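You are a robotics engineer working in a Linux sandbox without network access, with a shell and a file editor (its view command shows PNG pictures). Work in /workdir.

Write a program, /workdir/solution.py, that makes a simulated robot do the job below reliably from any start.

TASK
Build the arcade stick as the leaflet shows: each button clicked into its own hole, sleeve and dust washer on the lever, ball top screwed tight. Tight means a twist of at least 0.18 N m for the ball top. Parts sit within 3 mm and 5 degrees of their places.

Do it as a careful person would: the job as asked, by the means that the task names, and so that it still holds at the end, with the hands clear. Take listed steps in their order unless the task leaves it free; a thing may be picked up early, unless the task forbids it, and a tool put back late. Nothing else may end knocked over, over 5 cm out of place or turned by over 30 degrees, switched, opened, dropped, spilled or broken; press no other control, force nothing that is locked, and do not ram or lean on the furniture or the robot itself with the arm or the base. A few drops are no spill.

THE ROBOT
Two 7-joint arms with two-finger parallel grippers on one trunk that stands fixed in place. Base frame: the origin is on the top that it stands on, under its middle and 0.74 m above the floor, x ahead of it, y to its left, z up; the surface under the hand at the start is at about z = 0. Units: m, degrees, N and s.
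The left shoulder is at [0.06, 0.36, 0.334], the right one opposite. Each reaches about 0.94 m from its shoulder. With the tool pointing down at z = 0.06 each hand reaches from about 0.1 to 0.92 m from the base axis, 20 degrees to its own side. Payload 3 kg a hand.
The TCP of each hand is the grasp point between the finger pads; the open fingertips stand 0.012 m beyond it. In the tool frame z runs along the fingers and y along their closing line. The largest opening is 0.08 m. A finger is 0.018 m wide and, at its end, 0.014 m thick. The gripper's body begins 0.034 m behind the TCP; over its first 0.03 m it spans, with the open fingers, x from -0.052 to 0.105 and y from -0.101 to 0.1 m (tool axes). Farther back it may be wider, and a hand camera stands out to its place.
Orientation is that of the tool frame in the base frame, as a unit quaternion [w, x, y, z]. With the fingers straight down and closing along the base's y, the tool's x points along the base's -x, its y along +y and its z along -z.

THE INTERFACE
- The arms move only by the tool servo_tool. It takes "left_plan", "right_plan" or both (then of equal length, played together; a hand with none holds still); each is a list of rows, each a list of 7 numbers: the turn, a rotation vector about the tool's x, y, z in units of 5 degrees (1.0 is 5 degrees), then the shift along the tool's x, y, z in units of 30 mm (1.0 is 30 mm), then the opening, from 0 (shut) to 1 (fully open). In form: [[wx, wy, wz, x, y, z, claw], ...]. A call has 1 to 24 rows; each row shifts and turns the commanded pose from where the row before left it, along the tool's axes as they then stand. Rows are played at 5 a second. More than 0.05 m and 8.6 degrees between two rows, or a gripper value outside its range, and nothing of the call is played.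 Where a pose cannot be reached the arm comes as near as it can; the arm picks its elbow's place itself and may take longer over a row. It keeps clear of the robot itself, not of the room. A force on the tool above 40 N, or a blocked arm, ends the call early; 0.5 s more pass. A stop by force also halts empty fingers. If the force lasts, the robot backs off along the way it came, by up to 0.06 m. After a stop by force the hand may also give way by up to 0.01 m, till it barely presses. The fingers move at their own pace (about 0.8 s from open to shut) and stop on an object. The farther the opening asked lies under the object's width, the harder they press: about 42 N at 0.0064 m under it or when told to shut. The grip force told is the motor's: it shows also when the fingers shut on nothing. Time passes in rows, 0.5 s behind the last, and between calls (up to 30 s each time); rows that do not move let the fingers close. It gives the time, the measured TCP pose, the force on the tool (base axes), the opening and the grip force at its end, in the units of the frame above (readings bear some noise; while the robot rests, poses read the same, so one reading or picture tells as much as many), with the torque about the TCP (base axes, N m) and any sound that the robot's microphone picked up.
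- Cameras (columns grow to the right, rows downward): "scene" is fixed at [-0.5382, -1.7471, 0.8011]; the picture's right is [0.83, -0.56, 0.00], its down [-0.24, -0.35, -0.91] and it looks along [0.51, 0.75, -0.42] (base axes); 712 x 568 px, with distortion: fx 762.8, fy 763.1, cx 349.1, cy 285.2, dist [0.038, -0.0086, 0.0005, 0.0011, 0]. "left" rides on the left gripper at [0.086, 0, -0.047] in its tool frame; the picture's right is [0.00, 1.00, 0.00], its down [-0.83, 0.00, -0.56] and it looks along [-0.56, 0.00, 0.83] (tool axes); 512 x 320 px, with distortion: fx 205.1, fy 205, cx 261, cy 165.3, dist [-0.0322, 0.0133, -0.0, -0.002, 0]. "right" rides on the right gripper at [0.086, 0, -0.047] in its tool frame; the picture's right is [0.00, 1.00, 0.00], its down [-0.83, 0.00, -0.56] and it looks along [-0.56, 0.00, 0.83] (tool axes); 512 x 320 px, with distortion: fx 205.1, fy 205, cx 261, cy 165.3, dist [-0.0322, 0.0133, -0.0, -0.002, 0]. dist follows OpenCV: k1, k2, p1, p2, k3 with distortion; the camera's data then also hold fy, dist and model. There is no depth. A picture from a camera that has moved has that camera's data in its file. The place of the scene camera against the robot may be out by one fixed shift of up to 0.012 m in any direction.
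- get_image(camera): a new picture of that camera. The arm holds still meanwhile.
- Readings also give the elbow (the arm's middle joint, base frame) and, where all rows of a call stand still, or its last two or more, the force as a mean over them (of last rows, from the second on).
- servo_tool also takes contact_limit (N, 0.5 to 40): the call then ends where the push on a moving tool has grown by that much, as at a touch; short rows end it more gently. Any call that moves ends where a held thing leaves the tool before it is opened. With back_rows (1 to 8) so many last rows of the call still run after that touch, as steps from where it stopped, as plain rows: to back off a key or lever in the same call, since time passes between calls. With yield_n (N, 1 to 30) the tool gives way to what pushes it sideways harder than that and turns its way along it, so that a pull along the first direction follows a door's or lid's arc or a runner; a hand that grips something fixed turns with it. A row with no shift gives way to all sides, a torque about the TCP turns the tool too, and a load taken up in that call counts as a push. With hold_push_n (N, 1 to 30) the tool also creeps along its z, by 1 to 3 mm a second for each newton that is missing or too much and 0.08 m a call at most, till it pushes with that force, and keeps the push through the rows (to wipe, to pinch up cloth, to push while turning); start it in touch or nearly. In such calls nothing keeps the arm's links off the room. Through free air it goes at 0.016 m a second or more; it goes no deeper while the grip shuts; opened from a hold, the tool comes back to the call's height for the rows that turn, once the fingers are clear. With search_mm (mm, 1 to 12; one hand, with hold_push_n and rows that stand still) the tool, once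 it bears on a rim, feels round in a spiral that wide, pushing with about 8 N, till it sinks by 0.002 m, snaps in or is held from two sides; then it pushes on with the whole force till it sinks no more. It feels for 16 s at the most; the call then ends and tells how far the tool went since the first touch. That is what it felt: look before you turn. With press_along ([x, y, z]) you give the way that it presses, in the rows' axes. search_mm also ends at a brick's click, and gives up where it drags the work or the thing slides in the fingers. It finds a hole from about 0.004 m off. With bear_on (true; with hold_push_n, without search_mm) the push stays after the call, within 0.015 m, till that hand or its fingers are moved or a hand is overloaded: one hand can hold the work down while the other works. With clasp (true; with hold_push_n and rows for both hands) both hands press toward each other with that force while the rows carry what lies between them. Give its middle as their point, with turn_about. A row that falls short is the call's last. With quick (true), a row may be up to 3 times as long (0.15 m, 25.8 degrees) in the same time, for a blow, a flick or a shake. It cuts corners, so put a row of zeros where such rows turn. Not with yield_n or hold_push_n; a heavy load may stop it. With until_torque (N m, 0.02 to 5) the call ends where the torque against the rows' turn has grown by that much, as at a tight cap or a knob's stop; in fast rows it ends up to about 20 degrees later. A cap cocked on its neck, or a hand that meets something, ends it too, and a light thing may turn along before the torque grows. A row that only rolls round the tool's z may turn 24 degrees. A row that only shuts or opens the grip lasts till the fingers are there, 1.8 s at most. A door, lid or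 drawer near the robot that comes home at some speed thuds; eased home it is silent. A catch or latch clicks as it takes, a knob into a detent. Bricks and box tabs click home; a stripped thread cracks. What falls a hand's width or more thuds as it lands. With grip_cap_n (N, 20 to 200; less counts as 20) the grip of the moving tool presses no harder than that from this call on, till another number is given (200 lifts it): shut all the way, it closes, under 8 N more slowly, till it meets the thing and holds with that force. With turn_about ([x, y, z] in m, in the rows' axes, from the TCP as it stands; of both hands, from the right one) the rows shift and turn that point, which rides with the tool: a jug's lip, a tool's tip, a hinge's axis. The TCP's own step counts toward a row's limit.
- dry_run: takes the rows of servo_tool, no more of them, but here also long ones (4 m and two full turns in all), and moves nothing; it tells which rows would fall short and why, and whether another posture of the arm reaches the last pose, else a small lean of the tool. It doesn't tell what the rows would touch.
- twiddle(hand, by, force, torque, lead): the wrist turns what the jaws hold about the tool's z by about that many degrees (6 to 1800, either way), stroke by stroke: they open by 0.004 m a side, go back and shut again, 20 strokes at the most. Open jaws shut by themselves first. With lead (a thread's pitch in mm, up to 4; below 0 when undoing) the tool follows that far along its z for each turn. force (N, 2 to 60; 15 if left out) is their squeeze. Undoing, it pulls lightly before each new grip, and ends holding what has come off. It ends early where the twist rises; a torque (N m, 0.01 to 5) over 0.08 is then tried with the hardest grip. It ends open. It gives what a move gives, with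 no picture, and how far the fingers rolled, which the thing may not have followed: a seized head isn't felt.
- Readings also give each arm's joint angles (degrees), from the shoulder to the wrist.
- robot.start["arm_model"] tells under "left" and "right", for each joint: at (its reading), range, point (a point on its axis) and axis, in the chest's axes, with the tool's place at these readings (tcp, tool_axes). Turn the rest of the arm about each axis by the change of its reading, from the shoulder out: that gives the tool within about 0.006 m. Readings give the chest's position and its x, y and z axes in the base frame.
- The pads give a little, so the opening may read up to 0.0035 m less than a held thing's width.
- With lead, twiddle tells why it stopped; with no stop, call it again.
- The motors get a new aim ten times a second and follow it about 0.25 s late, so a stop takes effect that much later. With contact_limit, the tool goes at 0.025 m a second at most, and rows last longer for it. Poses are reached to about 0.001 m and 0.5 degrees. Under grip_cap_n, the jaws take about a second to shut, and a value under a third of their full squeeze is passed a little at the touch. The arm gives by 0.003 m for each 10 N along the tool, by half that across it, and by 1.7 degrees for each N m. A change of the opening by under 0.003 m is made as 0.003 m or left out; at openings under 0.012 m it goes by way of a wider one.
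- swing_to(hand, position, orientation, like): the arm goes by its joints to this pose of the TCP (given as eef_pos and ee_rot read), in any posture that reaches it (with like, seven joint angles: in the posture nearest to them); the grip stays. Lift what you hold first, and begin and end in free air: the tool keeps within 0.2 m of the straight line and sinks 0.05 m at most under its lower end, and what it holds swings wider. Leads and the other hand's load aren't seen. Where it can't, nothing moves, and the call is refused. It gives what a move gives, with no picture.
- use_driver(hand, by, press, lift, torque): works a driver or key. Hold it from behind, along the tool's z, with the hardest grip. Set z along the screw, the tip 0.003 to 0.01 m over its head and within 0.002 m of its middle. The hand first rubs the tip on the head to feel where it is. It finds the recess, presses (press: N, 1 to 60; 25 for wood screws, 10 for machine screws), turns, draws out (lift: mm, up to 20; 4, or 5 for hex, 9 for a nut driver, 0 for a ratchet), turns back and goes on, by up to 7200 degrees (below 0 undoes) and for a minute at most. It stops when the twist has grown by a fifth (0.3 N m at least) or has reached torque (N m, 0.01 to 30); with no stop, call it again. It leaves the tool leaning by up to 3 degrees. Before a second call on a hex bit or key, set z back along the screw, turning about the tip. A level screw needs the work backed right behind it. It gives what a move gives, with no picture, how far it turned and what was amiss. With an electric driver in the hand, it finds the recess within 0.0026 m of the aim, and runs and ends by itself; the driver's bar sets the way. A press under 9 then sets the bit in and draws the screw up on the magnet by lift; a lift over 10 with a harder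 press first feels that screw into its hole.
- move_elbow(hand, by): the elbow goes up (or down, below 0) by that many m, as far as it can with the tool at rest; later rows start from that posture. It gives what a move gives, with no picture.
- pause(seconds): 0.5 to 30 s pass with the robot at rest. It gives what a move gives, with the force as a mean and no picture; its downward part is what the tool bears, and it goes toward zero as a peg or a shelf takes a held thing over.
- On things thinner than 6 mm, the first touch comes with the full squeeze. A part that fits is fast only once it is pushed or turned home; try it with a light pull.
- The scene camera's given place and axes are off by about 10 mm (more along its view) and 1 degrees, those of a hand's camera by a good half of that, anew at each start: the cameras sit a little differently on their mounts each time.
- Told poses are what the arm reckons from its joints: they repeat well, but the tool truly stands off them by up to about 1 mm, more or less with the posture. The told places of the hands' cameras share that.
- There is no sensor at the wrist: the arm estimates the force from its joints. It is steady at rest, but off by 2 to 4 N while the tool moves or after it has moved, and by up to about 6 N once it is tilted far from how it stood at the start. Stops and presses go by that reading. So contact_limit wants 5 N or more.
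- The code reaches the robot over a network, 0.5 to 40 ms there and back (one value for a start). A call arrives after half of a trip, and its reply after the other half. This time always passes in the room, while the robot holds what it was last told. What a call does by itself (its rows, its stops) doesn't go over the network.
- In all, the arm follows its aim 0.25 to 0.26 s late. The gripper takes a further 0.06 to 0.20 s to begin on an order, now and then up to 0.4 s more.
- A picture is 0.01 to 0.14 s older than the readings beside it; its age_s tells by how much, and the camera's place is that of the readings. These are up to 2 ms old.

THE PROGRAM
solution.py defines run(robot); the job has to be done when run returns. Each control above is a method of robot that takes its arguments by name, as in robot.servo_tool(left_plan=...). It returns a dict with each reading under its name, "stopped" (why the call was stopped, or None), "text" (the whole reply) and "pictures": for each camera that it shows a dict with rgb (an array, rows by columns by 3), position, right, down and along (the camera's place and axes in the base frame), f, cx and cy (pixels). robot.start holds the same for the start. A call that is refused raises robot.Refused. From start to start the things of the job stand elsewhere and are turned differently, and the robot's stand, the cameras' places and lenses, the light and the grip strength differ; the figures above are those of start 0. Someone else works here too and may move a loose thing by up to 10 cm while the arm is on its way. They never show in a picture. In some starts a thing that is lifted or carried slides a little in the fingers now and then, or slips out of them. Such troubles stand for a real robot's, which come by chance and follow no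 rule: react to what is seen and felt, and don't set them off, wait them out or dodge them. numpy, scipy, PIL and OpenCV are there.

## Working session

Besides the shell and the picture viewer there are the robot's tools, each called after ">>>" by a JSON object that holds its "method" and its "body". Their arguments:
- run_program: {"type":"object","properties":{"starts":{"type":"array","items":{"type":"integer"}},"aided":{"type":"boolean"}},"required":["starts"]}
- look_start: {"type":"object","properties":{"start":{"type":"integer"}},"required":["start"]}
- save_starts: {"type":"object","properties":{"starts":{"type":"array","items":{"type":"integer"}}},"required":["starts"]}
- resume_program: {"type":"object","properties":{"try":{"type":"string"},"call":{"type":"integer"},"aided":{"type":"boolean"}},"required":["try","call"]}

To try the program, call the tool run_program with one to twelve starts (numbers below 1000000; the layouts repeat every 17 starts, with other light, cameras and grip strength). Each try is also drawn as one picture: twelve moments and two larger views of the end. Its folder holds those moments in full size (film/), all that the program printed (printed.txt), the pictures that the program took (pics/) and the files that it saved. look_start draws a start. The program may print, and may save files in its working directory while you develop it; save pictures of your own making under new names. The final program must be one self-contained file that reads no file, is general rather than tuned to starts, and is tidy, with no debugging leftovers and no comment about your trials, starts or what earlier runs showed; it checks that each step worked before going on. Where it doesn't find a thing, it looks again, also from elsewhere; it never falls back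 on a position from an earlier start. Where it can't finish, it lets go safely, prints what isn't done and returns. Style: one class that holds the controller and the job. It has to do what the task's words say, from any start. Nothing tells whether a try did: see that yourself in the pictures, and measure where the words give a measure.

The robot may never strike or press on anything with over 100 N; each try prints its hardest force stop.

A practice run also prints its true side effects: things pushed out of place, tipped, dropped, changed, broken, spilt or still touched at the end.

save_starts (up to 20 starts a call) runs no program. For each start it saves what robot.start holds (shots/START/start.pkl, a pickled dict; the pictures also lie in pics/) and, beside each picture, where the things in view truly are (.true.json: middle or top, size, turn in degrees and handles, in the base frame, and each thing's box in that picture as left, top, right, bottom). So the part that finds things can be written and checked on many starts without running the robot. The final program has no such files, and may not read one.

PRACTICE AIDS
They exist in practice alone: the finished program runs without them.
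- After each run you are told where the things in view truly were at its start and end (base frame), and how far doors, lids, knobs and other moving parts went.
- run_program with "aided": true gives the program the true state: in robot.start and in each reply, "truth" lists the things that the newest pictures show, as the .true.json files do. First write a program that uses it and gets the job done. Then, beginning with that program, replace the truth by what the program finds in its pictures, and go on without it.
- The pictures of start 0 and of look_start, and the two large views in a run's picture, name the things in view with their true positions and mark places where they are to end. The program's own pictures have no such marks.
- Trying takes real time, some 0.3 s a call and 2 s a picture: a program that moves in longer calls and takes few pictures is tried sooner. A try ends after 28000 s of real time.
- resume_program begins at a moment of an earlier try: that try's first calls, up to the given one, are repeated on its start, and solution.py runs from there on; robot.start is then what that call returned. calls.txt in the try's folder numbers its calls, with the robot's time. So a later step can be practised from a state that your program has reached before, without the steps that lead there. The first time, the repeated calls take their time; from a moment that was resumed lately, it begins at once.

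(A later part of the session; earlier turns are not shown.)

```bash
cd /workdir && cat src/3_move.py src/9_job.py
```

```text
    # Motion

    def act(self, control, **arguments):
        reply = getattr(self.robot, control)(**arguments)
        self.readings.update(reply)
        self.sounds += str(reply.get("heard", ""))
        if self.held is not None and "left the tool" in str(reply.get("stopped")):
            raise RuntimeError("it has slipped from the fingers")
        return reply

    def rows(self, hand, goals, pace, swivel):
        """Rows that lead the tool straight from pose to pose, by steps of at most that size."""
        rows, now = [], self.tool(hand)
        for goal in goals:
            turn = Rotation.from_matrix(now[:3, :3].T @ goal[:3, :3]).as_rotvec(degrees=True)
            shift = now[:3, :3].T @ (goal[:3, 3] - now[:3, 3])
            count = int(max(length(shift) / pace, length(turn) / swivel)) + 1
            for k in range(count):
                along = Rotation.from_rotvec(-turn * k / count, degrees=True).apply(shift)
                rows.append([*turn / count / 5, *along / count / 0.03, self.opening[hand] / OPENING])
            now = goal
        return np.array(rows)

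    def glide(self, hand, *goals, pace=0.03, **options):
        return self.play(hand, self.rows(hand, goals, pace, 7), **options)

    def play(self, hand, rows, **options):
        """Plays any number of rows; returns why they stopped early, or None."""
        rows = np.array(rows, float)
        rows[:, 6] = self.opening[hand] / OPENING
        for batch in np.array_split(rows, (len(rows) + 23) // 24):
            stopped = self.act("servo_tool", **{f"{hand}_plan": batch.tolist()}, **options)["stopped"]
            if stopped:
                return stopped
        return None

    def feel(self, hand, goal, force, pace=0.0015):
        """Goes slowly down to a goal, or until it touches; returns how far above the goal it is."""
        self.glide(hand, goal, pace=pace, contact_limit=force)
        return self.tool(hand)[2, 3] - goal[2, 3]

    def roll(self, hand, turn, **options):
        """Turns the tool about its own axis; returns the twist that it feels afterwards."""
        count = int(np.ceil(abs(turn) / 20))
        if self.play(hand, [[0, 0, turn / count / 5, 0, 0, 0, 0]] * count, **options):
            raise RuntimeError(f"the {hand} hand can't turn")
        return self.readings[f"{hand}_ft_torque"][2]

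    def move(self, hand, *goals, pace=0.03, within=0.004):
        """Glides through free air and corrects until the tool is that near to the last goal."""
        stopped = self.glide(hand, *goals, pace=pace)
        for _ in range(3):
            if not stopped and length((self.tool(hand) - goals[-1])[:3, 3]) > within:
                stopped = self.glide(hand, goals[-1], pace=pace)
        self.check_arrival(hand, goals[-1], stopped)

    def check_arrival(self, hand, goal, stopped):
        if stopped or length((self.tool(hand) - goal)[:3, 3]) > 0.01:
            raise RuntimeError(f"the {hand} arm was held up: {stopped or 'out of reach'}")

    def grip(self, hand, opening):
        self.opening[hand] = opening
        self.play(hand, np.zeros((2, 7)))

    def swing(self, hand, goal):
        """Takes the arm to a posture, round whatever is in the way."""
        if np.abs(goal - self.joints(hand)).max() > 1:
            for joints in self.route(hand, goal):
                self.leg(hand, joints)

    def leg(self, hand, goal, halvings=3):
        """One straight swing. Close to the robot's body, where that is refused, the tool glides."""
        path = np.linspace(self.joints(hand), goal, 7)
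        tools = self.frames(hand, path)[1:, 7]
        turn = Rotation.from_matrix(tools[-1, :3, :3]).as_quat(scalar_first=True)
        try:
            stopped = self.act("swing_to", hand=hand, position=tools[-1, :3, 3].tolist(),
                               orientation=turn.tolist(), like=goal.tolist())["stopped"]
        except self.robot.Refused:
            if halvings and np.abs(goal - path[0])[:6].max() > 30:
                self.leg(hand, path[3], halvings - 1)
                self.leg(hand, goal, halvings - 1)
                return
            stopped = self.glide(hand, *tools)
        self.check_arrival(hand, tools[-1], stopped)

    def parked(self, hand):
        return np.abs(PARKED[hand] - self.joints(hand)).max() < 10

    def park(self, hand):
        if not self.parked(hand):
            self.swing(hand, PARKED[hand])


    # Planning

    def seat(self, name):
        """A part's pose in the finished stick."""
        return self.case @ pose((*HOLES.get(name, LEVER), SHAPES[name].seat))

    def choose(self, hand, ways, name, opening, extra=0):
        """The plan for the best of these ways; those near a way that has failed are shunned."""
        ways, obstacles = np.array(ways), self.obstacles(but=name)
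        extra = extra + np.zeros(len(ways))
        for tried in self.tried:
            apart = length(((ways[:, -1] - tried.way[-1]) * [1.5, 1.5, 4, 60]).reshape(-1, 16))
            extra += 6 * np.exp(-apart ** 2) * (tried.hand == hand)
        gaps = self.room(carry(ways[:, -1], HAND_BALLS[:, :3]), obstacles) - HAND_BALLS[:, 3]
        least = extra + cramp(gaps.min(1))
        likely = np.argsort(least)[:np.clip(np.isfinite(least).sum(), 1, 150)]
        costs, joints = self.rate(hand, ways[likely], obstacles, opening)
        costs += extra[likely] + length(joints - self.joints(hand)) / 400
        best = costs.argmin()
        return SimpleNamespace(hand=hand, cost=costs[best], way=ways[likely[best]], joints=joints[best],
                               opening=opening)

    def plan_grasp(self, hand, name, yaws, tilts, grip):
        """The best way down to a loose part, to meet it with that point of the tool."""
        shape, part = SHAPES[name], self.parts[name]
        target, axis = carry(part, shape.hold * UP), part[:3, 2]
        tools = np.array([hand_pose(target, bearing(axis) + yaw, tilt) @ pose(-grip)
                          for yaw, tilt in product(yaws, tilts)])
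        skew = tools[:, :3, 1] @ axis
        tools[:, :3, 3] += tools[:, :3, 1] * skew[:, None] * ((shape.top - shape.foot) / 2 - shape.hold)
        lowest = carry(tools, [(-0.009, 0, FINGERTIP), (0.009, 0, FINGERTIP)])[..., 2].min(1)
        tools[:, 2, 3] += np.maximum(self.support(part[:3, 3]) + 0.002 - lowest, 0)
        lifted = shifted(tools, 0.025 * UP)
        ways = np.stack([lifted @ pose(-0.025 * UP), lifted, tools], 1)
        opening = 2 * (shape.radius + abs(grip[1])) + GAPE
        extra = lean(-tools[:, :3, 2]) / 30 + 150 * length(grip[:2]) + 4 * self.blocked(ways[:, 0], target, name)
        if fallen(part):
            # Best is a hold square across it, from which the tool can tilt far enough to stand it up.
            opening = max(opening, np.hypot(2 * shape.radius, shape.top + shape.foot) + GAPE / 2)
            extra += (lean(carry(hand_pose((0, 0, 0), 0, np.mean(TILTS)), axis @ tools[:, :3, :3])) / 3
                      + 10 * np.abs(np.sin(2 * np.arcsin(skew.clip(-1, 1)))))
        return self.choose(hand, ways, name, min(opening, OPENING), extra)

    def plan_insertion(self, hand, name, held=None):
        """The best way to bring a part to its seat that is held like this, or squarely."""
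        shape = SHAPES[name]
        held = pose((GROOVE + shape.hold) * UP, 0, 180) if held is None else held
        ways = [[self.seat(name) @ pose(rise * UP, yaw) @ np.linalg.inv(held)
                 for rise in (shape.entry + 0.02, shape.drop)] for yaw in range(0, 360, 10)]
        slant = lean(-held[:3, 2])
        if name == "ball":
            ways = [way + [way[-1] @ pose(yaw=turn) for turn in range(25, STROKE + 1, 25)] for way in ways]
            return self.choose(hand, ways, name, shape.release, 0 if slant < 3 else np.inf)
        ways += [[above, shifted(below, rise * UP)] for rise in (0.004, 0.008) for above, below in ways]
        return self.choose(hand, ways, name, shape.release, slant / 10 + np.repeat((0, 1.5, 5), 36))

    def free_spots(self, name):
        """A dozen bare places on the table, as roomy and handy as may be, and what each costs."""
        reach = length((self.bare[:, None] - list(self.shoulder.values()))[..., :2])
        room = prism_distance(self.bare + 0.02 * UP, self.stand + self.obstacles(but=name)).min(1)
        costs = ((((reach - 0.5) / 0.25) ** 4).sum(1) + 8 * ramp(room, 0.09, 0.02) ** 2
                 + 5 * ramp(prism_distance(self.bare, self.stand).min(1), 0.2, 0.1))
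        chosen = []
        for spot in np.argsort(costs):
            if len(chosen) < 12 and (length(self.bare[chosen] - self.bare[spot]) > 0.05).all():
                chosen.append(spot)
        if not chosen:
            raise RuntimeError("there is no free spot on the table")
        return self.bare[chosen], costs[chosen]

    def plan_staging(self, name):
        """The best way to stand the held part on a free spot, or else to lay it ready for that."""
        def ways(tilt, height):
            return [[hand_pose(spot + (height + rise) * UP, yaw, tilt) for rise in (0.05, 0)]
                    for spot, yaw in product(spots, range(0, 360, 30))]

        shape, held, plans = SHAPES[name], self.held.part, []
        spots, costs = self.free_spots(name)
        onward = np.min([self.rate(hand, ways(42, 0.02), self.obstacles(but=name), shape.release)[0]
                         for hand in HANDS], 0).clip(0, 3 * DETOUR).reshape(len(spots), -1)
        for tilt in TILTS + (-bearing(-held[[2, 0], 2]),):
            part = hand_pose((0, 0, 0), 0, tilt) @ held
            slant = lean(part[:3, 2])
            topple = min(abs(slant - rest) for rest, _ in shape.rests)
            extra = (costs[:, None] + np.interp(slant + topple, (0, 140, 180), (0, 17, 50))
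                     + 2 * DETOUR * (topple > shape.totter)
                     + np.roll(onward, -round(bearing(part[:3, 2]) / 30), 1) * (slant > shape.totter))
            height = max(-carry(part, surface(name))[:, 2].min(), FINGERTIP + 0.004)
            plans.append(self.choose(self.held.hand, ways(tilt, height), name, shape.release, extra.ravel()))
        return cheapest(plans)

    def plan_taking(self, name):
        """The grasp from which a part gets most easily to its seat."""
        easiest = cheapest(self.plan_insertion(hand, name) for hand in HANDS).cost
        plans, part = [], self.parts[name]
        for tilt in TILTS:
            for hand in HANDS:
                plan = self.plan_grasp(hand, name, range(0, 360, 10), [tilt], GROOVE * UP)
                onward = np.inf
                if np.isfinite(plan.cost) and not fallen(part):
                    held = between_pads(SHAPES[name], plan.way[-1], part)
                    onward = self.plan_insertion(hand, name, held).cost
                plan.rough = onward >= easiest + DETOUR
                plan.cost += DETOUR if plan.rough else onward - easiest
                plans.append(plan)
            if cheapest(plans).cost < min(abs(tilt) / 8 + 1, DETOUR):
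                break
        if cheapest(plans).cost > 2.5 * DETOUR:
            for hand, grip in product(HANDS, CORNERS):
                plan = self.plan_grasp(hand, name, range(0, 360, 4), TILTS + (-9, 9), grip)
                plan.rough, plan.cost = True, plan.cost + (1 + 2 * fallen(part)) * DETOUR
                plans.append(plan)
        return cheapest(plans)

    # Handling a part

    def approach(self, plan):
        """Brings the tool to the start of a plan's way and checks that it can go on from there."""
        if not np.isfinite(plan.cost):
            raise RuntimeError("no arm can get there")
        self.tried.append(plan)
        if self.held is None:
            self.grip(plan.hand, plan.opening)
        self.park(OTHER[plan.hand])
        self.swing(plan.hand, plan.joints)
        rows = self.rows(plan.hand, plan.way[1:], 1, 90)
        if f"{plan.hand} hand would fall short" in self.act("dry_run", **{f"{plan.hand}_plan": rows.tolist()}):
            raise RuntimeError(f"the {plan.hand} arm would fall short")

    def take(self, name, rough=False):
        """Picks a loose part up."""
        plan = self.plan_taking(name)
        hand, expected = plan.hand, self.parts[name]
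        self.approach(plan)
        part, met = self.fit_part(name, [self.picture(hand)], expected, level(expected, 0.002))
        if met[0] < 0.3 and not rough:
            self.tried.pop()
            raise RuntimeError("it isn't where it was")
        above, lifted, grasp = shifted(plan.way, (part - expected)[:3, 3] * [1, 1, 0])
        self.parts[name] = part
        if self.glide(hand, lifted, grasp, pace=0.004, contact_limit=9):
            raise RuntimeError("the fingers met something on their way down")
        self.move(hand, grasp, within=0.001)
        if part[2, 3] - self.support(part[:3, 3]) < 0.005:
            self.feel(hand, shifted(grasp, -0.006 * UP), 5, pace=0.0006)
        self.grip(hand, 0)
        if not self.holds(hand):
            self.grip(hand, plan.opening)
            raise RuntimeError("the fingers didn't close on it")
        self.hold(hand, name, self.parts.pop(name), rough or plan.rough)
        self.tried.pop()
        if not self.support(part[:3, 3], 0.03):
            self.bare = np.r_[self.bare, [part[:3, 3] * [1, 1, 0]]]
        if self.glide(hand, lifted, above, pace=0.005, contact_limit=12):
            raise RuntimeError("it doesn't come up")

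    def holds(self, hand):
        return self.width(hand) > 0.001

    def hold(self, hand, name, part, rough):
        """Notes how a part lies in a hand; a rough hold is good only for setting it down."""
        shape = SHAPES[name]
        part = between_pads(shape, self.tool(hand), part)
        rough |= not -0.005 < self.width(hand) - 2 * shape.radius < 0.001
        self.held = SimpleNamespace(hand=hand, name=name, part=part, rough=rough)
        self.load[hand] = np.array([(*carry(part, height * UP), shape.radius)
                                    for height in (0, shape.radius - shape.foot)])

    def check_hold(self, name, view):
        """Follows a part that has slid in the fingers; returns whether it has stayed put."""
        expected = view.tool @ self.held.part
        fits = [self.fit_part(name, [view], shifted(expected, slide * self.eye(view)[:3, 1]),
                              [0.002, 0.001, 0.002], (8, 4, 2.5)) for slide in np.linspace(-0.008, 0.008, 5)]
        part, met = max(fits, key=lambda fit: fit[1][0] - 8 * length((fit[0] - expected)[:3, 3]))
        before, after = (self.pixels(view, carry(either, surface(name))) for either in (expected, part))
        if met[0] > 0.35 and length(after - before).mean() < 4:
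            return True
        self.hold(view.hand, name, part, rough=name != "washer" or met[0] < 0.35)
        return False

    def check_case(self, view):
        """Follows the case; where it has been moved, the step has to begin anew."""
        case = self.fit_case(view, self.case, 0.002, (6, 3, 2, 1.5))
        if case is None:
            self.tried.clear()
            self.find_case()
            raise RuntimeError("the case isn't where it was")
        self.case = case

    def check_seat(self, name, view):
        """Checks that a picture shows a part in its place."""
        part, met = self.fit_part(name, [view], self.seat(name), [0.001, 0.001, 0.002])
        if met[0] < 0.3 or length((part - self.seat(name))[:3, 3]) > 0.004:
            self.placed = False
            raise RuntimeError("it isn't seen in its place")

    def release(self, name):
        hand = self.held.hand
        part = self.tool(hand) @ self.held.part
        self.held, self.load[hand] = None, np.zeros((0, 4))
        self.parts[name] = shifted(part, (self.support(part[:3, 3]) + SHAPES[name].foot - part[2, 3]) * UP)
        self.grip(hand, max(SHAPES[name].release, self.width(hand) + 0.006))
        self.move(hand, shifted(self.tool(hand), 0.04 * UP), pace=0.01)

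    def set_down(self, name):
        """Stands the held part on a free spot, to be taken anew from there."""
        plan = self.plan_staging(name)
        self.approach(plan)
        early = self.feel(plan.hand, shifted(plan.way[-1], 0.008 * UP), 7, pace=0.004)
        if early > 0.01:
            self.bare = self.bare[length((self.bare - plan.way[-1, :3, 3])[:, :2]) > 0.06]
            raise RuntimeError("something lies on the spot")
        if early < 0.002:
            self.feel(plan.hand, shifted(plan.way[-1], -0.004 * UP), 5, pace=0.0008)
        self.release(name)

    def insert(self, name):
        """Lowers the held part into its hole or onto the lever, and lets go of it there."""
        hand, shape = self.held.hand, SHAPES[name]
        plan = self.plan_insertion(hand, name, self.held.part)
        if plan.cost >= cheapest(self.plan_insertion(side, name) for side in HANDS).cost + 2 * DETOUR:
            self.held.rough = True
            return
        drop = ((plan.way[1] @ self.held.part) - self.seat(name))[2, 3]
        self.approach(plan)
        view = self.picture(hand)
        self.check_case(view)
        if not self.check_hold(name, view):
            self.tried.pop()
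            return
        seated = shifted(plan.way[0], (self.seat(name) - plan.way[0] @ self.held.part)[:3, 3])
        self.held.rough = True
        if not self.lower(name, seated, drop):
            raise RuntimeError("it doesn't go in")
        if name == "ball":
            self.start_thread(hand)
        self.tried.pop()
        self.placed = True
        self.release(name)

    def lower(self, name, seated, drop):
        """Feels the held part's way down; where it meets a rim, it is also tried farther along the pads."""
        hand, shape = self.held.hand, SHAPES[name]
        for side in (0, 1, -1):
            aim = shifted(seated, side * 0.004 * unit(np.cross(seated[:3, 1], UP)))
            self.move(hand, shifted(self.tool(hand), 0.003 * abs(side) * UP),
                      shifted(aim, (shape.entry + 0.004) * UP), pace=0.006, within=0.0008)
            short = self.feel(hand, shifted(aim, drop * UP), 7)
            if drop + short > shape.caught and name not in HOLES:
                self.play(hand, np.zeros((3, 7)), hold_push_n=6, search_mm=4, press_along=(-aim[2, :3]).tolist())
            if self.tool(hand)[2, 3] - aim[2, 3] < shape.caught:
                return True
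        return False

    def start_thread(self, hand):
        """Gives the ball top its first turn and tries with a light pull whether it has caught."""
        self.roll(hand, STROKE, hold_push_n=5)
        height, push = self.tool(hand)[2, 3], self.readings[f"{hand}_ft_force"][2]
        for count in (4, 1, 1, 1):
            self.play(hand, [[0, 0, 0, 0, 0, -0.04, 0]] * count)
            if self.tool(hand)[2, 3] - height > 0.0025:
                raise RuntimeError("the thread hasn't caught")
            if push - self.readings[f"{hand}_ft_force"][2] > 9.5:
                break
        self.turned = STROKE

    # Fastening a part

    def hover(self, name, plan):
        """Brings the empty hand over a part in the case; returns the plan's way as the case is now."""
        planned = self.seat(name)
        self.approach(plan)
        self.check_case(self.picture(plan.hand))
        self.parts[name] = self.seat(name)
        return shifted(plan.way, (self.seat(name) - planned)[:3, 3])

    def press(self, name):
        """Pushes a part home with the fingertips: a button until it clicks, the washer until it is flat."""
        shape = SHAPES[name]
        top = carry(self.seat(name), shape.top * UP)
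        options = list(product(range(0, 360, 15), (0, 12, -12, 24) if name in HOLES else (0,)))
        ways = [[hand_pose(top + rise * UP, yaw, tilt) @ pose(-FINGERTIP * UP) for rise in (0.045, 0)]
                for yaw, tilt in options]
        plan = cheapest(self.choose(hand, ways, name, shape.straddle,
                                    np.abs(options)[:, 1] / 8 + self.parked(hand)) for hand in HANDS)
        hand, (above, goal) = plan.hand, self.hover(name, plan)
        self.feel(hand, shifted(goal, 0.005 * UP), 7, pace=0.004)
        for force in shape.push:
            proud = self.feel(hand, shifted(goal, -0.012 * UP), force, pace=0.001) - 0.012
            if "snap" in self.sounds or abs(proud) > 0.007:
                break
        self.move(hand, above, pace=0.01)
        if "snap" in self.sounds:
            return
        if proud > 0.002:
            self.balked += 1
            if self.balked % 2 == 0:
                self.placed, self.parts[name] = False, shifted(self.seat(name), (proud - 0.002) * UP)
                self.take(name, rough=True)
            raise RuntimeError("it sits askew and doesn't go down")
        if proud < -0.001:
            self.check_seat(name, self.picture(hand))

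    def screw(self, name):
        """Turns the ball top, stroke by stroke, until it withstands more than the twist that is tight."""
        plan = cheapest(self.plan_insertion(hand, name) for hand in HANDS)
        hand, (above, start, *_) = plan.hand, self.hover(name, plan)
        if self.feel(hand, start, 9, pace=0.004) > 0.003:
            raise RuntimeError("the fingers met something on their way down")
        idle = []
        while self.turned < 2 * THREAD:
            steps = 10 if self.turned >= THREAD else 1
            self.grip(hand, 0)
            if abs(self.width(hand) - 2 * BALL.radius) > 0.005:
                self.placed = False
                self.grip(hand, BALL.release)
                raise RuntimeError("it has left the lever")
            twists = [self.roll(hand, STROKE / steps) for _ in range(steps)]
            self.turned += STROKE
            self.grip(hand, BALL.release)
            idle += [self.roll(hand, -STROKE / steps) for _ in range(steps)]
            twist = np.mean(twists) - np.mean(idle)
            if steps > 1 and twist > 1.2 * TIGHT:
                self.move(hand, shifted(above, 0.01 * UP), pace=0.01)
                self.check_seat(name, self.picture(hand))
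                print(f"The ball top is tightened with about {twist:.2f} N m.")
                return
            self.move(hand, shifted(start, -BALL.drop * min(self.turned / THREAD, 1) * UP))
        raise RuntimeError("it doesn't get tight")

    # The job

    def advance(self, name):
        """Does the next thing that a part needs; returns whether it is fast in its place now."""
        if self.placed:
            if name == "ball":
                self.screw(name)
            elif name == "sleeve":
                place = self.seat(name)[:3, 3]
                view = self.look(self.hand_for(place), place, 0.18, 0, 0, name)
                self.check_case(view)
                self.check_seat(name, view)
            else:
                self.press(name)
            return True
        if self.held is None:
            self.locate(name)
            offset = (self.parts[name] - self.seat(name))[:3, 3]
            self.placed = length(offset[:2]) < 0.005 and offset[2] < SHAPES[name].proud
            if not self.placed:
                self.take(name)
        elif self.held.rough:
            if name == "ball":
                self.inspect_ball()
            self.set_down(name)
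        else:
            self.insert(name)
        return False

    def back_off(self):
        """After a mishap: takes the hands up from the work, and lets go where a part is stuck or lost."""
        stuck = {hand: self.glide(hand, shifted(self.tool(hand), 0.035 * UP), pace=0.004, contact_limit=14)
                 for hand in HANDS if self.tool(hand)[2, 3] < 0.12}
        if self.held is not None:
            self.act("pause", seconds=1)
            if stuck.get(self.held.hand) or not self.holds(self.held.hand):
                self.release(self.held.name)
        if self.mishaps % 3 == 0:
            self.find_case()

    def withdraw(self):
        """Puts down what is still held and takes the hands clear of the work."""
        if self.held is not None:
            self.set_down(self.held.name)
        for hand in sorted(HANDS, key=lambda hand: -self.tool(hand)[2, 3]):
            self.park(hand)
        return True

    def persist(self, label, step):
        """Repeats a step until it is through, backing off after mishaps; returns whether it got there."""
        self.tried, self.sounds, self.placed = [], "", False
        self.mishaps = self.balked = handled = 0
        for _ in range(40):
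            try:
                if handled < self.mishaps:
                    handled = self.mishaps
                    self.back_off()
                if step():
                    return True
            except (RuntimeError, self.robot.Refused) as trouble:
                print(f"{label}: {trouble}")
                self.mishaps += 1
                if self.mishaps == 10:
                    break
        return False

    def build(self):
        if self.persist("survey", self.survey):
            for name in SHAPES:
                if not self.persist(name, partial(self.advance, name)):
                    break
                self.done.append(name)
        self.persist("withdrawing", self.withdraw)
        missing = [name for name in SHAPES if name not in self.done]
        print(f"Not fitted: {', '.join(missing)}." if missing else "The arcade stick is built.")


def run(robot):
    ArcadeStickBuilder(robot).build()
```

```bash
cd /workdir && cat dev/rs.sh dev/lg.sh; cat dev/hook.py; wc -l runs/032_start310/log.txt runs/032_start316/log.txt
```

```text
#!/bin/bash
# recovery story
for r in /workdir/runs/$1*; do echo "## $(basename $r)"; grep "^SAY\|^plan_taking\|^recognise\|^=====\|^find_bore" $r/log.txt | sed 's/array//g; s/  */ /g; s/ yaw [-0-9.]* z .*//; s/^plan_taking \[[0-9.]*s\]\(.*\) \[.*/ P\1/; s/ roll -*0//; s/^recognise \[[0-9.]*s\] [a-z]* ((\[\([^]]*\)\]), (\[[^]]*,\([^],]*\)\]))/R \1 az\2/; s/^===== \([a-z]*\) call \([0-9]*\) pic \([0-9]*\).*/= \1 c\2 p\3/' | cut -c1-110; done
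#!/bin/bash
# lg.sh RUNGLOB : compact log
f=$(ls -d /workdir/runs/$1* | tail -1)/log.txt
grep -v "swing\|PIC\|^route\|^fit_part [^ ]* [a-z]* [2-9]" $f | sed "s/stopped in row \([0-9]*\) ([a-z]* hand): the force on the tool changed by as much as was[^\"]*/TOUCH row \1/; s/  */ /g; s/'//g; s/ t=[0-9.]*//; s/ T \[[^]]*\]//; s/, press_along: \[[^]]*\]//; s/array//g" | grep -v REFUSED | sed 's/{contact_limit: \([0-9]*\)}/cl\1/; s/, stopped in row.*//; s/ yaw [-0-9.]* z .*//; s/ \[[0-9.]*s\]//' | cut -c1-${2:-220}


# ---------------- development hooks ----------------
import pickle as _pk, time as _tm, traceback as _tb
np.set_printoptions(suppress=True, precision=4, linewidth=220)
_log = open("log.txt", "w")
_print=print
def log(*a): _print(*a, file=_log, flush=True)
_B = ArcadeStickBuilder; _LIMIT=[2200]
_act, _pic = _B.act, _B.picture
_B.ncall = 0; _B.npic = 0
def _act2(self, control, **k):
    self.ncall += 1
    if self.readings.get('time',0)>_LIMIT[0]: raise TimeoutError
    t0=_tm.time()
    try:
        r = _act(self, control, **k)
    except self.robot.Refused as e:
        self.ncall -= 1; log("  REFUSED %.1fs"%(_tm.time()-t0), control, str(e)[:200], np.round(k.get("like", 0)), np.round(k.get("position", 0), 3)); raise
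    if control == "dry_run":
        if any("would fall" in a for a in r): log("  DRY", r["text"][:200])
    elif control != "get_image":
        h = k.get("hand") or ("left" if "left_plan" in k else "right")
        ex = {a: v for a, v in r.items() if not a.startswith(("left_", "right_", "chest", "left joints", "right joints")) and a not in ("time", "text", "pictures", "truth", "stops so far") and v}
        op = {a: v for a, v in k.items() if a not in ("hand", "position", "orientation", "like") and "plan" not in a}
        if control == "swing_to": op = "dq %.0f" % np.abs(self.joints(h) - k["like"]).max(), self.joints(h).round().tolist()
        log(f"  #{self.ncall} t={r.get('time', 0):.1f} {control[:5]} {h[0]} n{len(k.get(h + '_plan', []))}", self.tool(h)[:3, 3], "w", self.width(h), "F", np.array(self.readings[h+"_ft_force"]), "T", self.readings[h + "_ft_torque"], op or "", ex or "")
    return r
def _pic2(self, hand):
    v = _pic(self, hand)
    v.truth = self.readings.get("truth"); v.n = self.npic; self.npic += 1
    v.tag = "/".join(f.name for f in _tb.extract_stack()[:-1] if f.name not in ("new", "look"))[-28:]
    d = {k: getattr(v, k) for k in ("hand", "rgb", "told", "lens", "distortion", "tool", "width", "joints", "truth", "n", "tag")}
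    d["state"] = _pk.dumps({k: getattr(self, k, None) for k in ("mount", "case", "parts", "done", "scenery", "leaflets", "block", "bare", "white", "held", "load", "opening")})
    with open("views.pkl", "ab") as f: _pk.dump(d, f)
    log(f"  #{self.ncall} PIC {v.n} {hand} {v.tag}")
    return v
_B.act, _B.picture = _act2, _pic2
def _short(n): return {'shaft':'sleeve','dust':'washer','arcade':'case'}.get(n.split()[0],n.split()[0])
def tru(b,name):
    for t in b.readings.get('truth') or []:
        if _short(t['name'])==name and any(k in t['name'] for k in('button','ball','washer','sleeve','case')):
            return f"TRUE {t['centre']} tilt {t.get('tilt')} yaw {t.get('yaw')} z {t.get('foot_top_z')}"
    return ''
def _wrap(fn,after):
    old=getattr(_B,fn)
    def new(self,*a,**k):
        t=_tm.process_time(); r=old(self,*a,**k); s=after(self,r,*a,**k)
        if s is not None: log(f"{fn} [{_tm.process_time()-t:.1f}s]",*s)
        return r
    setattr(_B,fn,new)
_wrap('fit_part',lambda s,r,n,v,g,*a,**k:_fits.append(r) if a[1:]==((8,4,2.5),) else (n,len(v),r[0][:3,3],'d',((r[0]-g)[:3,3]*1e3).round(1),'lean %.0f'%lean(r[0][:3,2]),'met',r[1].round(2),tru(s,n)))
_wrap('fit_case',lambda s,r,v,g,gv,*a:None if gv>.005 and r is not None else('NONE',) if r is None else (r[:3,3],'%.2f'%bearing(r[:3,0]),'d',((r-g)[:3,3]*1e3).round(1),tru(s,'case')))
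_wrap('calibrate',lambda s,r,*a:(r[0],r[1][:3,3],r[2].round(2)))
_wrap('plan_taking',lambda s,r,*a:(r.hand,'rough'*bool(r.rough),'roll %.0f'%np.degrees(np.arcsin(r.way[-1][2,1])),'%.1f'%r.cost,'yaw %.0f tilt %.0f'%(bearing(r.way[-1][:3,1])-90,np.degrees(np.arcsin(r.way[-1][2,0]))),r.joints.round()))
_wrap('find_bore',lambda s,r,*a:(s.bore,r[:3,2],lean(r[:3,2]),tru(s,'ball')))
_wrap('recognise',lambda s,r,n,*a:(n,(r[0][:3,3],r[0][:3,2]),'m%.2f'%r[1],tru(s,n)))
_wrap('route',lambda s,r,*a:(len(r),) if len(r)>1 else None)
_fits=[]
def _inhand(s,r,n,v):
    e=v.tool@s.held.part; p,m=max(_fits,key=lambda f:f[1][0]-8*length((f[0]-e)[:3,3])) if _fits else (e,[0]); _fits.clear()
    t=[t for t in v.truth or [] if _short(t['name'])==n and 'plug' not in t['name'] and 'lead' not in t['name']]
    tr=(carry(np.linalg.inv(v.tool),np.add(t[0]['centre'],(0,0,.0088*(n in HOLES))))*1e3).round(1) if t else ''
    return n,r,'held',(s.held.part[:3,3]*1e3).round(1),'fit',((np.linalg.inv(v.tool)@p)[:3,3]*1e3).round(1),'%.2f'%m[0],'slant %.0f'%lean(-s.held.part[:3,2]),'true',tr,t and t[0].get('tilt'),'w',v.width,'grip',s.readings[v.hand+'_grip_force']
_wrap('check_hold',_inhand)
_print=print
def print(*a): log('SAY',*a)
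_inst=_B.persist
def _inst2(s,n,f): log('=====',n,'call',s.ncall,'pic',s.npic,'t',s.readings.get('time')); return _inst(s,n,f)
_B.persist=_inst2
def run(robot):
    t0=_tm.time(); b=ArcadeStickBuilder(robot)
    try: b.build()
    except Exception: log(_tb.format_exc()); _print('EXC')
    _print('real %.0f'%(_tm.time()-t0),'done',len(b.done))
   907 runs/032_start310/log.txt
   751 runs/032_start316/log.txt
  1658 total
```

```bash
cd /workdir && for r in 032_start310 032_start316; do echo "## $r"; dev/lg.sh $r 170 | sed -n '/^===== ball/,$p' | head -48; done
```

```text
## 032_start310
===== ball call 284 pic 55 t 408.0
recognise ball (([0.1557, 0.163 , 0.0165]), ([0., 0., 1.])) m0.95 TRUE [0.156, 0.165, 0.017] tilt 112
find_bore 0.304021886002665 [ 0.6108 0.6816 -0.403 ] 113.76514531205612 TRUE [0.156, 0.165, 0.017] tilt 112
plan_taking left rough roll -0 36.9 yaw -132 tilt -26 [ -22. 25. 38. 162. -140. -12. 23.]
 #299 servo l n2 [0.4095 0.3594 0.5489] w 0.0554 F [ 1.9 -0.3 0.3] 
 #307 servo l n6 [0.1662 0.1718 0.0681] w 0.0554 F [-1.3 -1.8 -2.3] 
fit_part ball 1 [0.1529 0.1636 0.018 ] d [-2.8 0.6 1.5] lean 114 met [0.91] TRUE [0.156, 0.165, 0.017] tilt 112
 #310 servo l n14 [0.1634 0.1704 0.0635] w 0.0554 F [-1. -2. -2.3] cl9 {left hand out of reach, approached as far as the arm can: "row 3 (row 3: the arm would meet the ro
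 #311 servo l n2 [0.1635 0.1704 0.0636] w 0.0554 F [-1. -2.1 -2.3] {left hand out of reach, approached as far as the arm can: "row 1 (row 1: the arm would meet the robots
 #312 servo l n2 [0.1634 0.1704 0.0636] w 0.0554 F [-1.1 -2. -2.2] {left hand out of reach, approached as far as the arm can: "row 1 (row 1: the arm would meet the robots
 #313 servo l n2 [0.1634 0.1704 0.0635] w 0.0554 F [-1.1 -2.1 -2.3] {left hand out of reach, approached as far as the arm can: "row 1 (row 1: the arm would meet the robot
 #314 servo l n2 [0.1634 0.1704 0.0635] w 0.0554 F [-1.1 -2.1 -2.3] {left hand out of reach, approached as far as the arm can: "row 1 (row 1: the arm would meet the robot
SAY ball: the left arm was held up: out of reach
 #315 servo l n9 [0.1636 0.1699 0.0987] w 0.0554 F [ 0.1 -1.2 -1.5] cl14 
recognise ball (([0.1553, 0.1629, 0.0165]), ([ 0., -0., 1.])) m0.93 TRUE [0.156, 0.165, 0.017] tilt 112
find_bore 0.37099867933777747 [ 0.5582 0.722 -0.4088] 114.13240431145314 TRUE [0.156, 0.165, 0.017] tilt 112
plan_taking left rough roll -0 41.1 yaw -128 tilt -12 [ 3. 11. 31. 164. -138. -9. 44.]
 #335 servo l n2 [0.4098 0.3599 0.5489] w 0.0554 F [-0.6 0.2 -0.5] 
fit_part ball 1 [0.1536 0.1639 0.0176] d [-1.7 1. 1.1] lean 114 met [0.92] TRUE [0.156, 0.165, 0.017] tilt 112
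 #343 servo l n14 [0.1535 0.1641 0.0204] w 0.0554 F [ 0.2 1. -2.6] cl9 
 #344 servo l n1 [0.1544 0.1642 0.0207] w 0.0554 F [ 0.3 1.3 -2.6] 
 #345 servo l n2 [0.1541 0.1643 0.0206] w 0.0335 F [ 0.5 1.2 -2.4] 
 #346 servo l n10 [0.1568 0.169 0.0701] w 0.0335 F [ 0.6 -0.7 -2.4] cl12 
find_bore 0.26313922782241933 [-0.6663 0.1845 0.7225] 43.74088722447975 TRUE [0.441, 0.066, 0.503] tilt 106
 #361 servo l n11 [ 0.3493 -0.4001 0.0283] w 0.0331 F [0.7 1.9 0.5] cl7 
 #362 servo l n16 [ 0.3499 -0.3998 0.0171] w 0.0331 F [ 0.9 1.9 -0.8] cl5 
 #363 servo l n2 [ 0.3499 -0.3998 0.017 ] w 0.046 F [ 0.8 1.9 -0.5] 
 #364 servo l n5 [ 0.35 -0.3997 0.057 ] w 0.046 F [ 0.8 0.7 -0.6] 
recognise ball (([ 0.3907, -0.3916, 0.0165]), ([ 0., -0., 1.])) m0.96 TRUE [0.391, -0.392, 0.017] tilt 137
recognise ball (([ 0.3903, -0.3919, 0.0165]), ([-0., 0., 1.])) m0.94 TRUE [0.391, -0.392, 0.017] tilt 137
find_bore 0.4990960525113624 [ 0.1676 -0.6459 -0.7448] 138.1415799834907 TRUE [0.391, -0.392, 0.017] tilt 137
plan_taking right rough roll 0 53.7 yaw 85 tilt -0 [ -6. 4. 0. 167. -0. 9. -90.]
 #385 servo r n2 [ 0.4215 -0.3583 0.1361] w 0.055 F [-0.4 0.3 -0.3] 
fit_part ball 1 [ 0.3899 -0.3909 0.0158] d [-0.4 1. -0.7] lean 138 met [0.9] TRUE [0.391, -0.392, 0.017] tilt 137
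 #391 servo r n14 [ 0.3898 -0.3913 0.0202] w 0.055 F [-1. -0.6 -0.9] cl9 
 #392 servo r n1 [ 0.3898 -0.3913 0.0202] w 0.055 F [-0.2 0.1 -2.6] 
 #393 servo r n2 [ 0.3898 -0.3913 0.0202] w 0.0335 F [-0.4 -0.1 -2.5] 
 #394 servo r n12 [ 0.39 -0.3905 0.0712] w 0.0335 F [ 0.9 -1. -3.9] cl12 
find_bore 0.04719023719128349 [-0.6183 0.7651 -0.1801] 100.37320469472293 TRUE [0.448, -0.064, 0.507] tilt 113
SAY ball: it has slipped from the fingers
 #405 pause r n0 [ 0.4082 -0.3654 0.1424] w 0.0 F [0.2 0.1 0.8] {seconds: 1} 
 #406 servo r n2 [ 0.4082 -0.3654 0.1423] w 0.046 F [-0.2 0.1 0.8] 
 #407 servo r n5 [ 0.4069 -0.3652 0.1829] w 0.046 F [-1.5 -0.4 -0.3] 
recognise ball (([ 0.1624, -0.2929, 0.0165]), ([-0., -0., 1.])) m0.24 TRUE [0.165, -0.294, 0.017] tilt 0
recognise ball (([ 0.1631, -0.2948, 0.0165]), ([-0., 0., 1.])) m0.94 TRUE [0.165, -0.294, 0.017] tilt 0
 #437 servo l n18 [ 0.2414 -0.3185 0.1678] w 0.046 F [ 3.2 -1.2 -3.9] 
find_bore 0.02248519357749334 [-0. 0. 1.] 5.1164640857076216e-11 TRUE [0.165, -0.294, 0.017] tilt 0
plan_taking left rough roll 0 10.7 yaw -183 tilt -26 [ 59. 44. 17. 96. 16. 51. -121.]
## 032_start316
===== ball call 284 pic 55 t 424.6
recognise ball (([ 0.1383, -0.2445, 0.0165]), ([-0., -0., 1.])) m0.91 TRUE [0.138, -0.245, 0.017] tilt 0
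find_bore 0.025796216164344028 [-0. -0. 1.] 5.51544993744702e-11 TRUE [0.138, -0.245, 0.017] tilt 0
plan_taking left rough roll -0 6.4 yaw -133 tilt -26 [ 51. 35. 29. 124. 28. 12. -85.]
 #304 servo l n2 [ 0.2455 -0.298 0.1417] w 0.0477 F [-2. 1. 1.2] 
fit_part ball 1 [ 0.1378 -0.2453 0.0165] d [-0.6 -0.9 -0. ] lean 0 met [0.87] TRUE [0.138, -0.245, 0.017] tilt 0
 #309 servo l n14 [ 0.1386 -0.2437 0.0204] w 0.0477 F [-1.6 2.9 2.7] cl9 
 #310 servo l n1 [ 0.1389 -0.244 0.0206] w 0.0477 F [-1.4 2.1 2.5] 
 #311 servo l n2 [ 0.1391 -0.244 0.0206] w 0.0335 F [-1.5 2. 2.7] 
 #312 servo l n11 [ 0.146 -0.2365 0.0676] w 0.0335 F [-1.9 1.5 -0.1] cl12 
find_bore 0.5837845170136654 [0.4116 0.9025 0.1267] 82.72244263216231 TRUE [0.449, 0.065, 0.506] tilt 83
 #323 servo l n11 [ 0.2294 -0.1301 0.0292] w 0.0332 F [ 0.6 1.1 -0.1] cl7 
SAY ball: it has slipped from the fingers
 #325 servo l n9 [ 0.2301 -0.1297 0.0527] w 0.0 F [0.9 0. 0.2] cl14 
 #326 pause r n0 [ 0.363 -0.5353 0.5486] w 0.0241 F [-0.3 1.5 0.7] {seconds: 1} 
 #327 servo l n2 [ 0.2301 -0.1298 0.0526] w 0.0463 F [0.9 0.1 0.3] 
 #328 servo l n5 [ 0.2305 -0.1301 0.0931] w 0.0463 F [-0.7 1.7 -0.3] 
recognise ball (([-0.0094, -0.0682, 0.0165]), ([-0., -0., 1.])) m0.47 TRUE [-0.007, -0.068, 0.018] tilt 38
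 #354 servo l n6 [ 0.0444 -0.08 0.2178] w 0.0463 F [-1.3 0. 0.8] {left hand out of reach, approached as far as the arm can: "row 4 (row 4: the arm would meet the robots b
SAY ball: the left arm was held up: out of reach
recognise ball (([-0.0065, -0.0678, 0.0165]), ([-0., 0., 1.])) m0.87 TRUE [-0.007, -0.068, 0.018] tilt 38
 #380 servo l n15 [ 0.0723 -0.0557 0.1588] w 0.0463 F [-3.4 -1. -0.7] {left hand out of reach, approached as far as the arm can: "row 15 (row 15: the arm would meet the r
 #381 servo l n15 [ 0.0723 -0.0556 0.1588] w 0.0463 F [-3.3 -1. -0.8] {left hand out of reach, approached as far as the arm can: "row 1 (row 1: the arm would meet the rob
SAY ball: the left arm was held up: out of reach
recognise ball (([-0.007 , -0.067 , 0.0165]), ([0., 0., 1.])) m0.88 TRUE [-0.007, -0.068, 0.018] tilt 38
find_bore 0.07820740653399855 [0. 0. 1.] 2.026963349597922e-11 TRUE [-0.007, -0.068, 0.018] tilt 38
plan_taking right rough roll 0 14.1 yaw -50 tilt 48 [ -1. 31. 70. 169. 141. 25. -30.]
 #407 servo r n2 [-0.1267 -0.0752 0.1421] w 0.0482 F [-0.4 1.8 3.5] 
 DRY right hand would fall short: row 1, 2 (row 1: the arm would meet the robots body; short by 0.014 m and 0.0 degrees; another posture of the arm reaches the last pose)
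SAY ball: the right arm would fall short
 #413 servo r n9 [ 0.0119 -0.0893 0.0828] w 0.0482 F [ 1.7 0.5 -0.9] cl14 {right hand out of reach, approached as far as the arm can: "row 8 (row 8: the arm would meet th
recognise ball (([-0.0072, -0.067 , 0.0165]), ([-0., -0., 1.])) m0.86 TRUE [-0.007, -0.068, 0.018] tilt 38
find_bore 0.05363702600159639 [-0. -0. 1.] 1.3374771513428474e-10 TRUE [-0.007, -0.068, 0.018] tilt 38
plan_taking right rough roll -0 18.2 yaw -46 tilt 48 [ -5. 39. 68. 168. 144. 19. -44.]
 #431 servo r n2 [-0.1211 -0.1052 0.1422] w 0.0799 F [-1.7 2.6 2.6] 
 DRY right hand would fall short: row 1, 2 (row 1: the arm would meet the robots body; short by 0.016 m and 0.0 degrees; another posture of the arm reaches the last pose)
SAY ball: the right arm would fall short
 #437 servo r n9 [-0.0012 -0.1019 0.0792] w 0.0799 F [2.9 0.8 0.2] cl14 {right hand out of reach, approached as far as the arm can: "row 7 (row 7: the arm would meet the 
recognise ball (([-0.0089, -0.0675, 0.0165]), ([ 0., -0., 1.])) m0.80 TRUE [-0.007, -0.068, 0.018] tilt 38
find_bore 0.03914201743583644 [ 0. -0. 1.] 5.061587379210345e-11 TRUE [-0.007, -0.068, 0.018] tilt 38
plan_taking right rough roll 0 21.7 yaw -52 tilt 48 [ -2. 32. 69. 170. 145. 26. -34.]
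 #456 servo r n2 [0.0962 0.0195 0.2142] w 0.048 F [ 3.1 -0.2 3.1] 
 DRY right hand would fall short: row 1 (row 1: the arm would meet the robots body; short by 0.012 m and 0.0 degrees; another posture of the arm reaches the last pose)
SAY ball: the right arm would fall short
 #460 servo r n9 [ 0.0088 -0.0904 0.0762] w 0.048 F [ 0.8 2. -0.9] cl14 {right hand out of reach, approached as far as the arm can: "row 6 (row 6: the arm would meet the 
recognise ball (([-0.0067, -0.0672, 0.0165]), ([ 0., -0., 1.])) m0.89 TRUE [-0.007, -0.068, 0.018] tilt 38
find_bore 0.1345833948017245 [-0.751 -0.318 0.5787] 54.639537087624966 TRUE [-0.007, -0.068, 0.018] tilt 38
plan_taking right rough roll 0 67.6 yaw -45 tilt 48 [ -4. 38. 69. 168. 142. 19. -41.]
```

```bash
cd /workdir && grep -n "#39[3-9] \|#40[0-6] " runs/032_start310/log.txt | cut -c1-330; echo; grep -n "#31[1-9] \|#32[0-6] " runs/032_start316/log.txt | cut -c1-330; echo; sed -n 320,327p runs/032_start316/calls.txt | cut -c1-400; sed -n 400,406p runs/032_start310/calls.txt | cut -c1-400; ls runs/032_start316
```

```text
574:  #393 t=596.5 servo r n2 [ 0.3898 -0.3913  0.0202] w 0.0335 F [-0.4 -0.1 -2.5] T [0.07, 0.06, -0.05]  
575:  #394 t=599.4 servo r n12 [ 0.39   -0.3905  0.0712] w 0.0335 F [ 0.9 -1.  -3.9] T [0.16, 0.11, -0.14] {'contact_limit': 12} 
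577:  #395 t=600.8 swing r n0 [ 0.3814 -0.353   0.1517] w 0.0335 F [-1.6  0.2 -3.1] T [-0.03, -0.12, -0.08] ('dq 0', [12.0, -18.0, -13.0, 170.0, -8.0, 28.0, -78.0]) 
578:  #396 t=604.0 swing r n0 [ 0.4499 -0.0682  0.5065] w 0.0335 F [-2.2 -0.1  0.8] T [-0.13, 0.34, -0.5] ('dq 1', [16.0, -24.0, -1.0, 142.0, 97.0, 77.0, -45.0]) 
579:  #397 t=608.6 swing l n0 [0.4493 0.0686 0.5062] w 0.046 F [-1.2 -3.6 -0.3] T [-0.12, -0.2, 0.04] ('dq 1', [16.0, -24.0, -1.0, 142.0, 97.0, 76.0, -165.0]) 
580:  #398 PIC 78 left persist/advance/inspect_ball
581:  #399 t=612.2 swing l n0 [0.4499 0.0684 0.506 ] w 0.046 F [-1.3 -2.4 -0.5] T [-0.12, -0.02, 0.14] ('dq 2', [17.0, -24.0, -2.0, 142.0, 97.0, 76.0, -45.0]) 
582:  #400 PIC 79 left persist/advance/inspect_ball
583:  #401 t=615.8 swing l n0 [0.4501 0.0688 0.5058] w 0.046 F [-1.4 -3.8  1.3] T [0.22, -0.05, 0.11] ('dq 1', [16.0, -24.0, -1.0, 142.0, 97.0, 77.0, 75.0]) 
584:  #402 PIC 80 left persist/advance/inspect_ball
587:  #403 t=618.9 swing l n0 [0.4099 0.36   0.5492] w 0.046 F [ 0.3 -0.2 -2.1] T [0.08, -0.19, 0.0] ('dq 1', [1.0, -35.0, -1.0, 120.0, -0.0, 95.0, 0.0]) 
590:  #405 t=624.2 pause r n0 [ 0.4082 -0.3654  0.1424] w 0.0 F [0.2 0.1 0.8] T [0.09, 0.05, -0.11] {'seconds': 1} 
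591:  #406 t=625.7 servo r n2 [ 0.4082 -0.3654  0.1423] w 0.046 F [-0.2  0.1  0.8] T [0.1, 0.02, -0.11]  

422:  #311 t=461.0 servo l n2 [ 0.1391 -0.244   0.0206] w 0.0335 F [-1.5  2.   2.7] T [0.06, -0.32, 0.16]  
423:  #312 t=463.7 servo l n11 [ 0.146  -0.2365  0.0676] w 0.0335 F [-1.9  1.5 -0.1] T [0.03, -0.35, 0.13] {'contact_limit': 12} 
424:  #313 t=466.5 swing l n0 [0.4494 0.0691 0.5067] w 0.0335 F [-1.6  3.3  2.1] T [0.51, -0.31, 0.01] ('dq 0', [15.0, -24.0, -0.0, 142.0, 97.0, 77.0, -45.0]) 
425:  #314 t=470.4 swing r n0 [ 0.4495 -0.0686  0.5057] w 0.0241 F [ 1.2 -1.1  1.6] T [-0.36, 0.22, 0.06] ('dq 1', [14.0, -24.0, 0.0, 142.0, 97.0, 77.0, -165.0]) 
426:  #315 PIC 61 right persist/advance/inspect_ball
427:  #316 t=474.0 swing r n0 [ 0.4494 -0.0687  0.5061] w 0.0241 F [-0.1  0.   1.8] T [-0.25, 0.41, -0.17] ('dq 2', [17.0, -24.0, -2.0, 142.0, 97.0, 76.0, -45.0]) 
428:  #317 PIC 62 right persist/advance/inspect_ball
429:  #318 t=477.5 swing r n0 [ 0.4496 -0.0688  0.5059] w 0.0241 F [2.  0.1 0.6] T [-0.23, 0.26, 0.04] ('dq 1', [16.0, -24.0, -1.0, 142.0, 97.0, 77.0, 75.0]) 
430:  #319 PIC 63 right persist/advance/inspect_ball
433:  #320 t=480.8 swing r n0 [ 0.3627 -0.5357  0.5485] w 0.0241 F [-0.2  1.3  1. ] T [-0.25, 0.23, -0.06] ('dq 1', [-31.0, -35.0, 0.0, 120.0, 0.0, 95.0, -30.0]) 
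434:  #321 t=484.6 swing l n0 [ 0.2296 -0.13    0.0697] w 0.0332 F [-0.9 -0.5  0. ] T [0.16, -0.27, -0.06] ('dq 4', [44.0, 28.0, 22.0, 125.0, 19.0, 41.0, -132.0]) 
435:  #323 t=487.4 servo l n11 [ 0.2294 -0.1301  0.0292] w 0.0332 F [ 0.6  1.1 -0.1] T [-0.04, -0.17, 0.03] {'contact_limit': 7} 
437:  #325 t=492.8 servo l n9 [ 0.2301 -0.1297  0.0527] w 0.0 F [0.9 0.  0.2] T [0.05, -0.16, -0.12] {'contact_limit': 14} 
438:  #326 t=494.2 pause r n0 [ 0.363  -0.5353  0.5486] w 0.0241 F [-0.3  1.5  0.7] T [-0.32, 0.22, -0.12] {'seconds': 1} 

320 480.8 s swing_to
321 484.6 s swing_to
322 484.7 s dry_run
323 487.4 s servo_tool
324 490.4 s servo_tool
325 492.8 s servo_tool
326 494.2 s pause
327 495.6 s servo_tool
400 612.2 s get_image
401 615.8 s swing_to
402 615.8 s get_image
403 618.9 s swing_to
404 622.6 s swing_to
405 624.2 s pause
406 625.7 s servo_tool
calls.txt
film
film.png
log.txt
pics
printed.txt
solution.py
views.pkl
```

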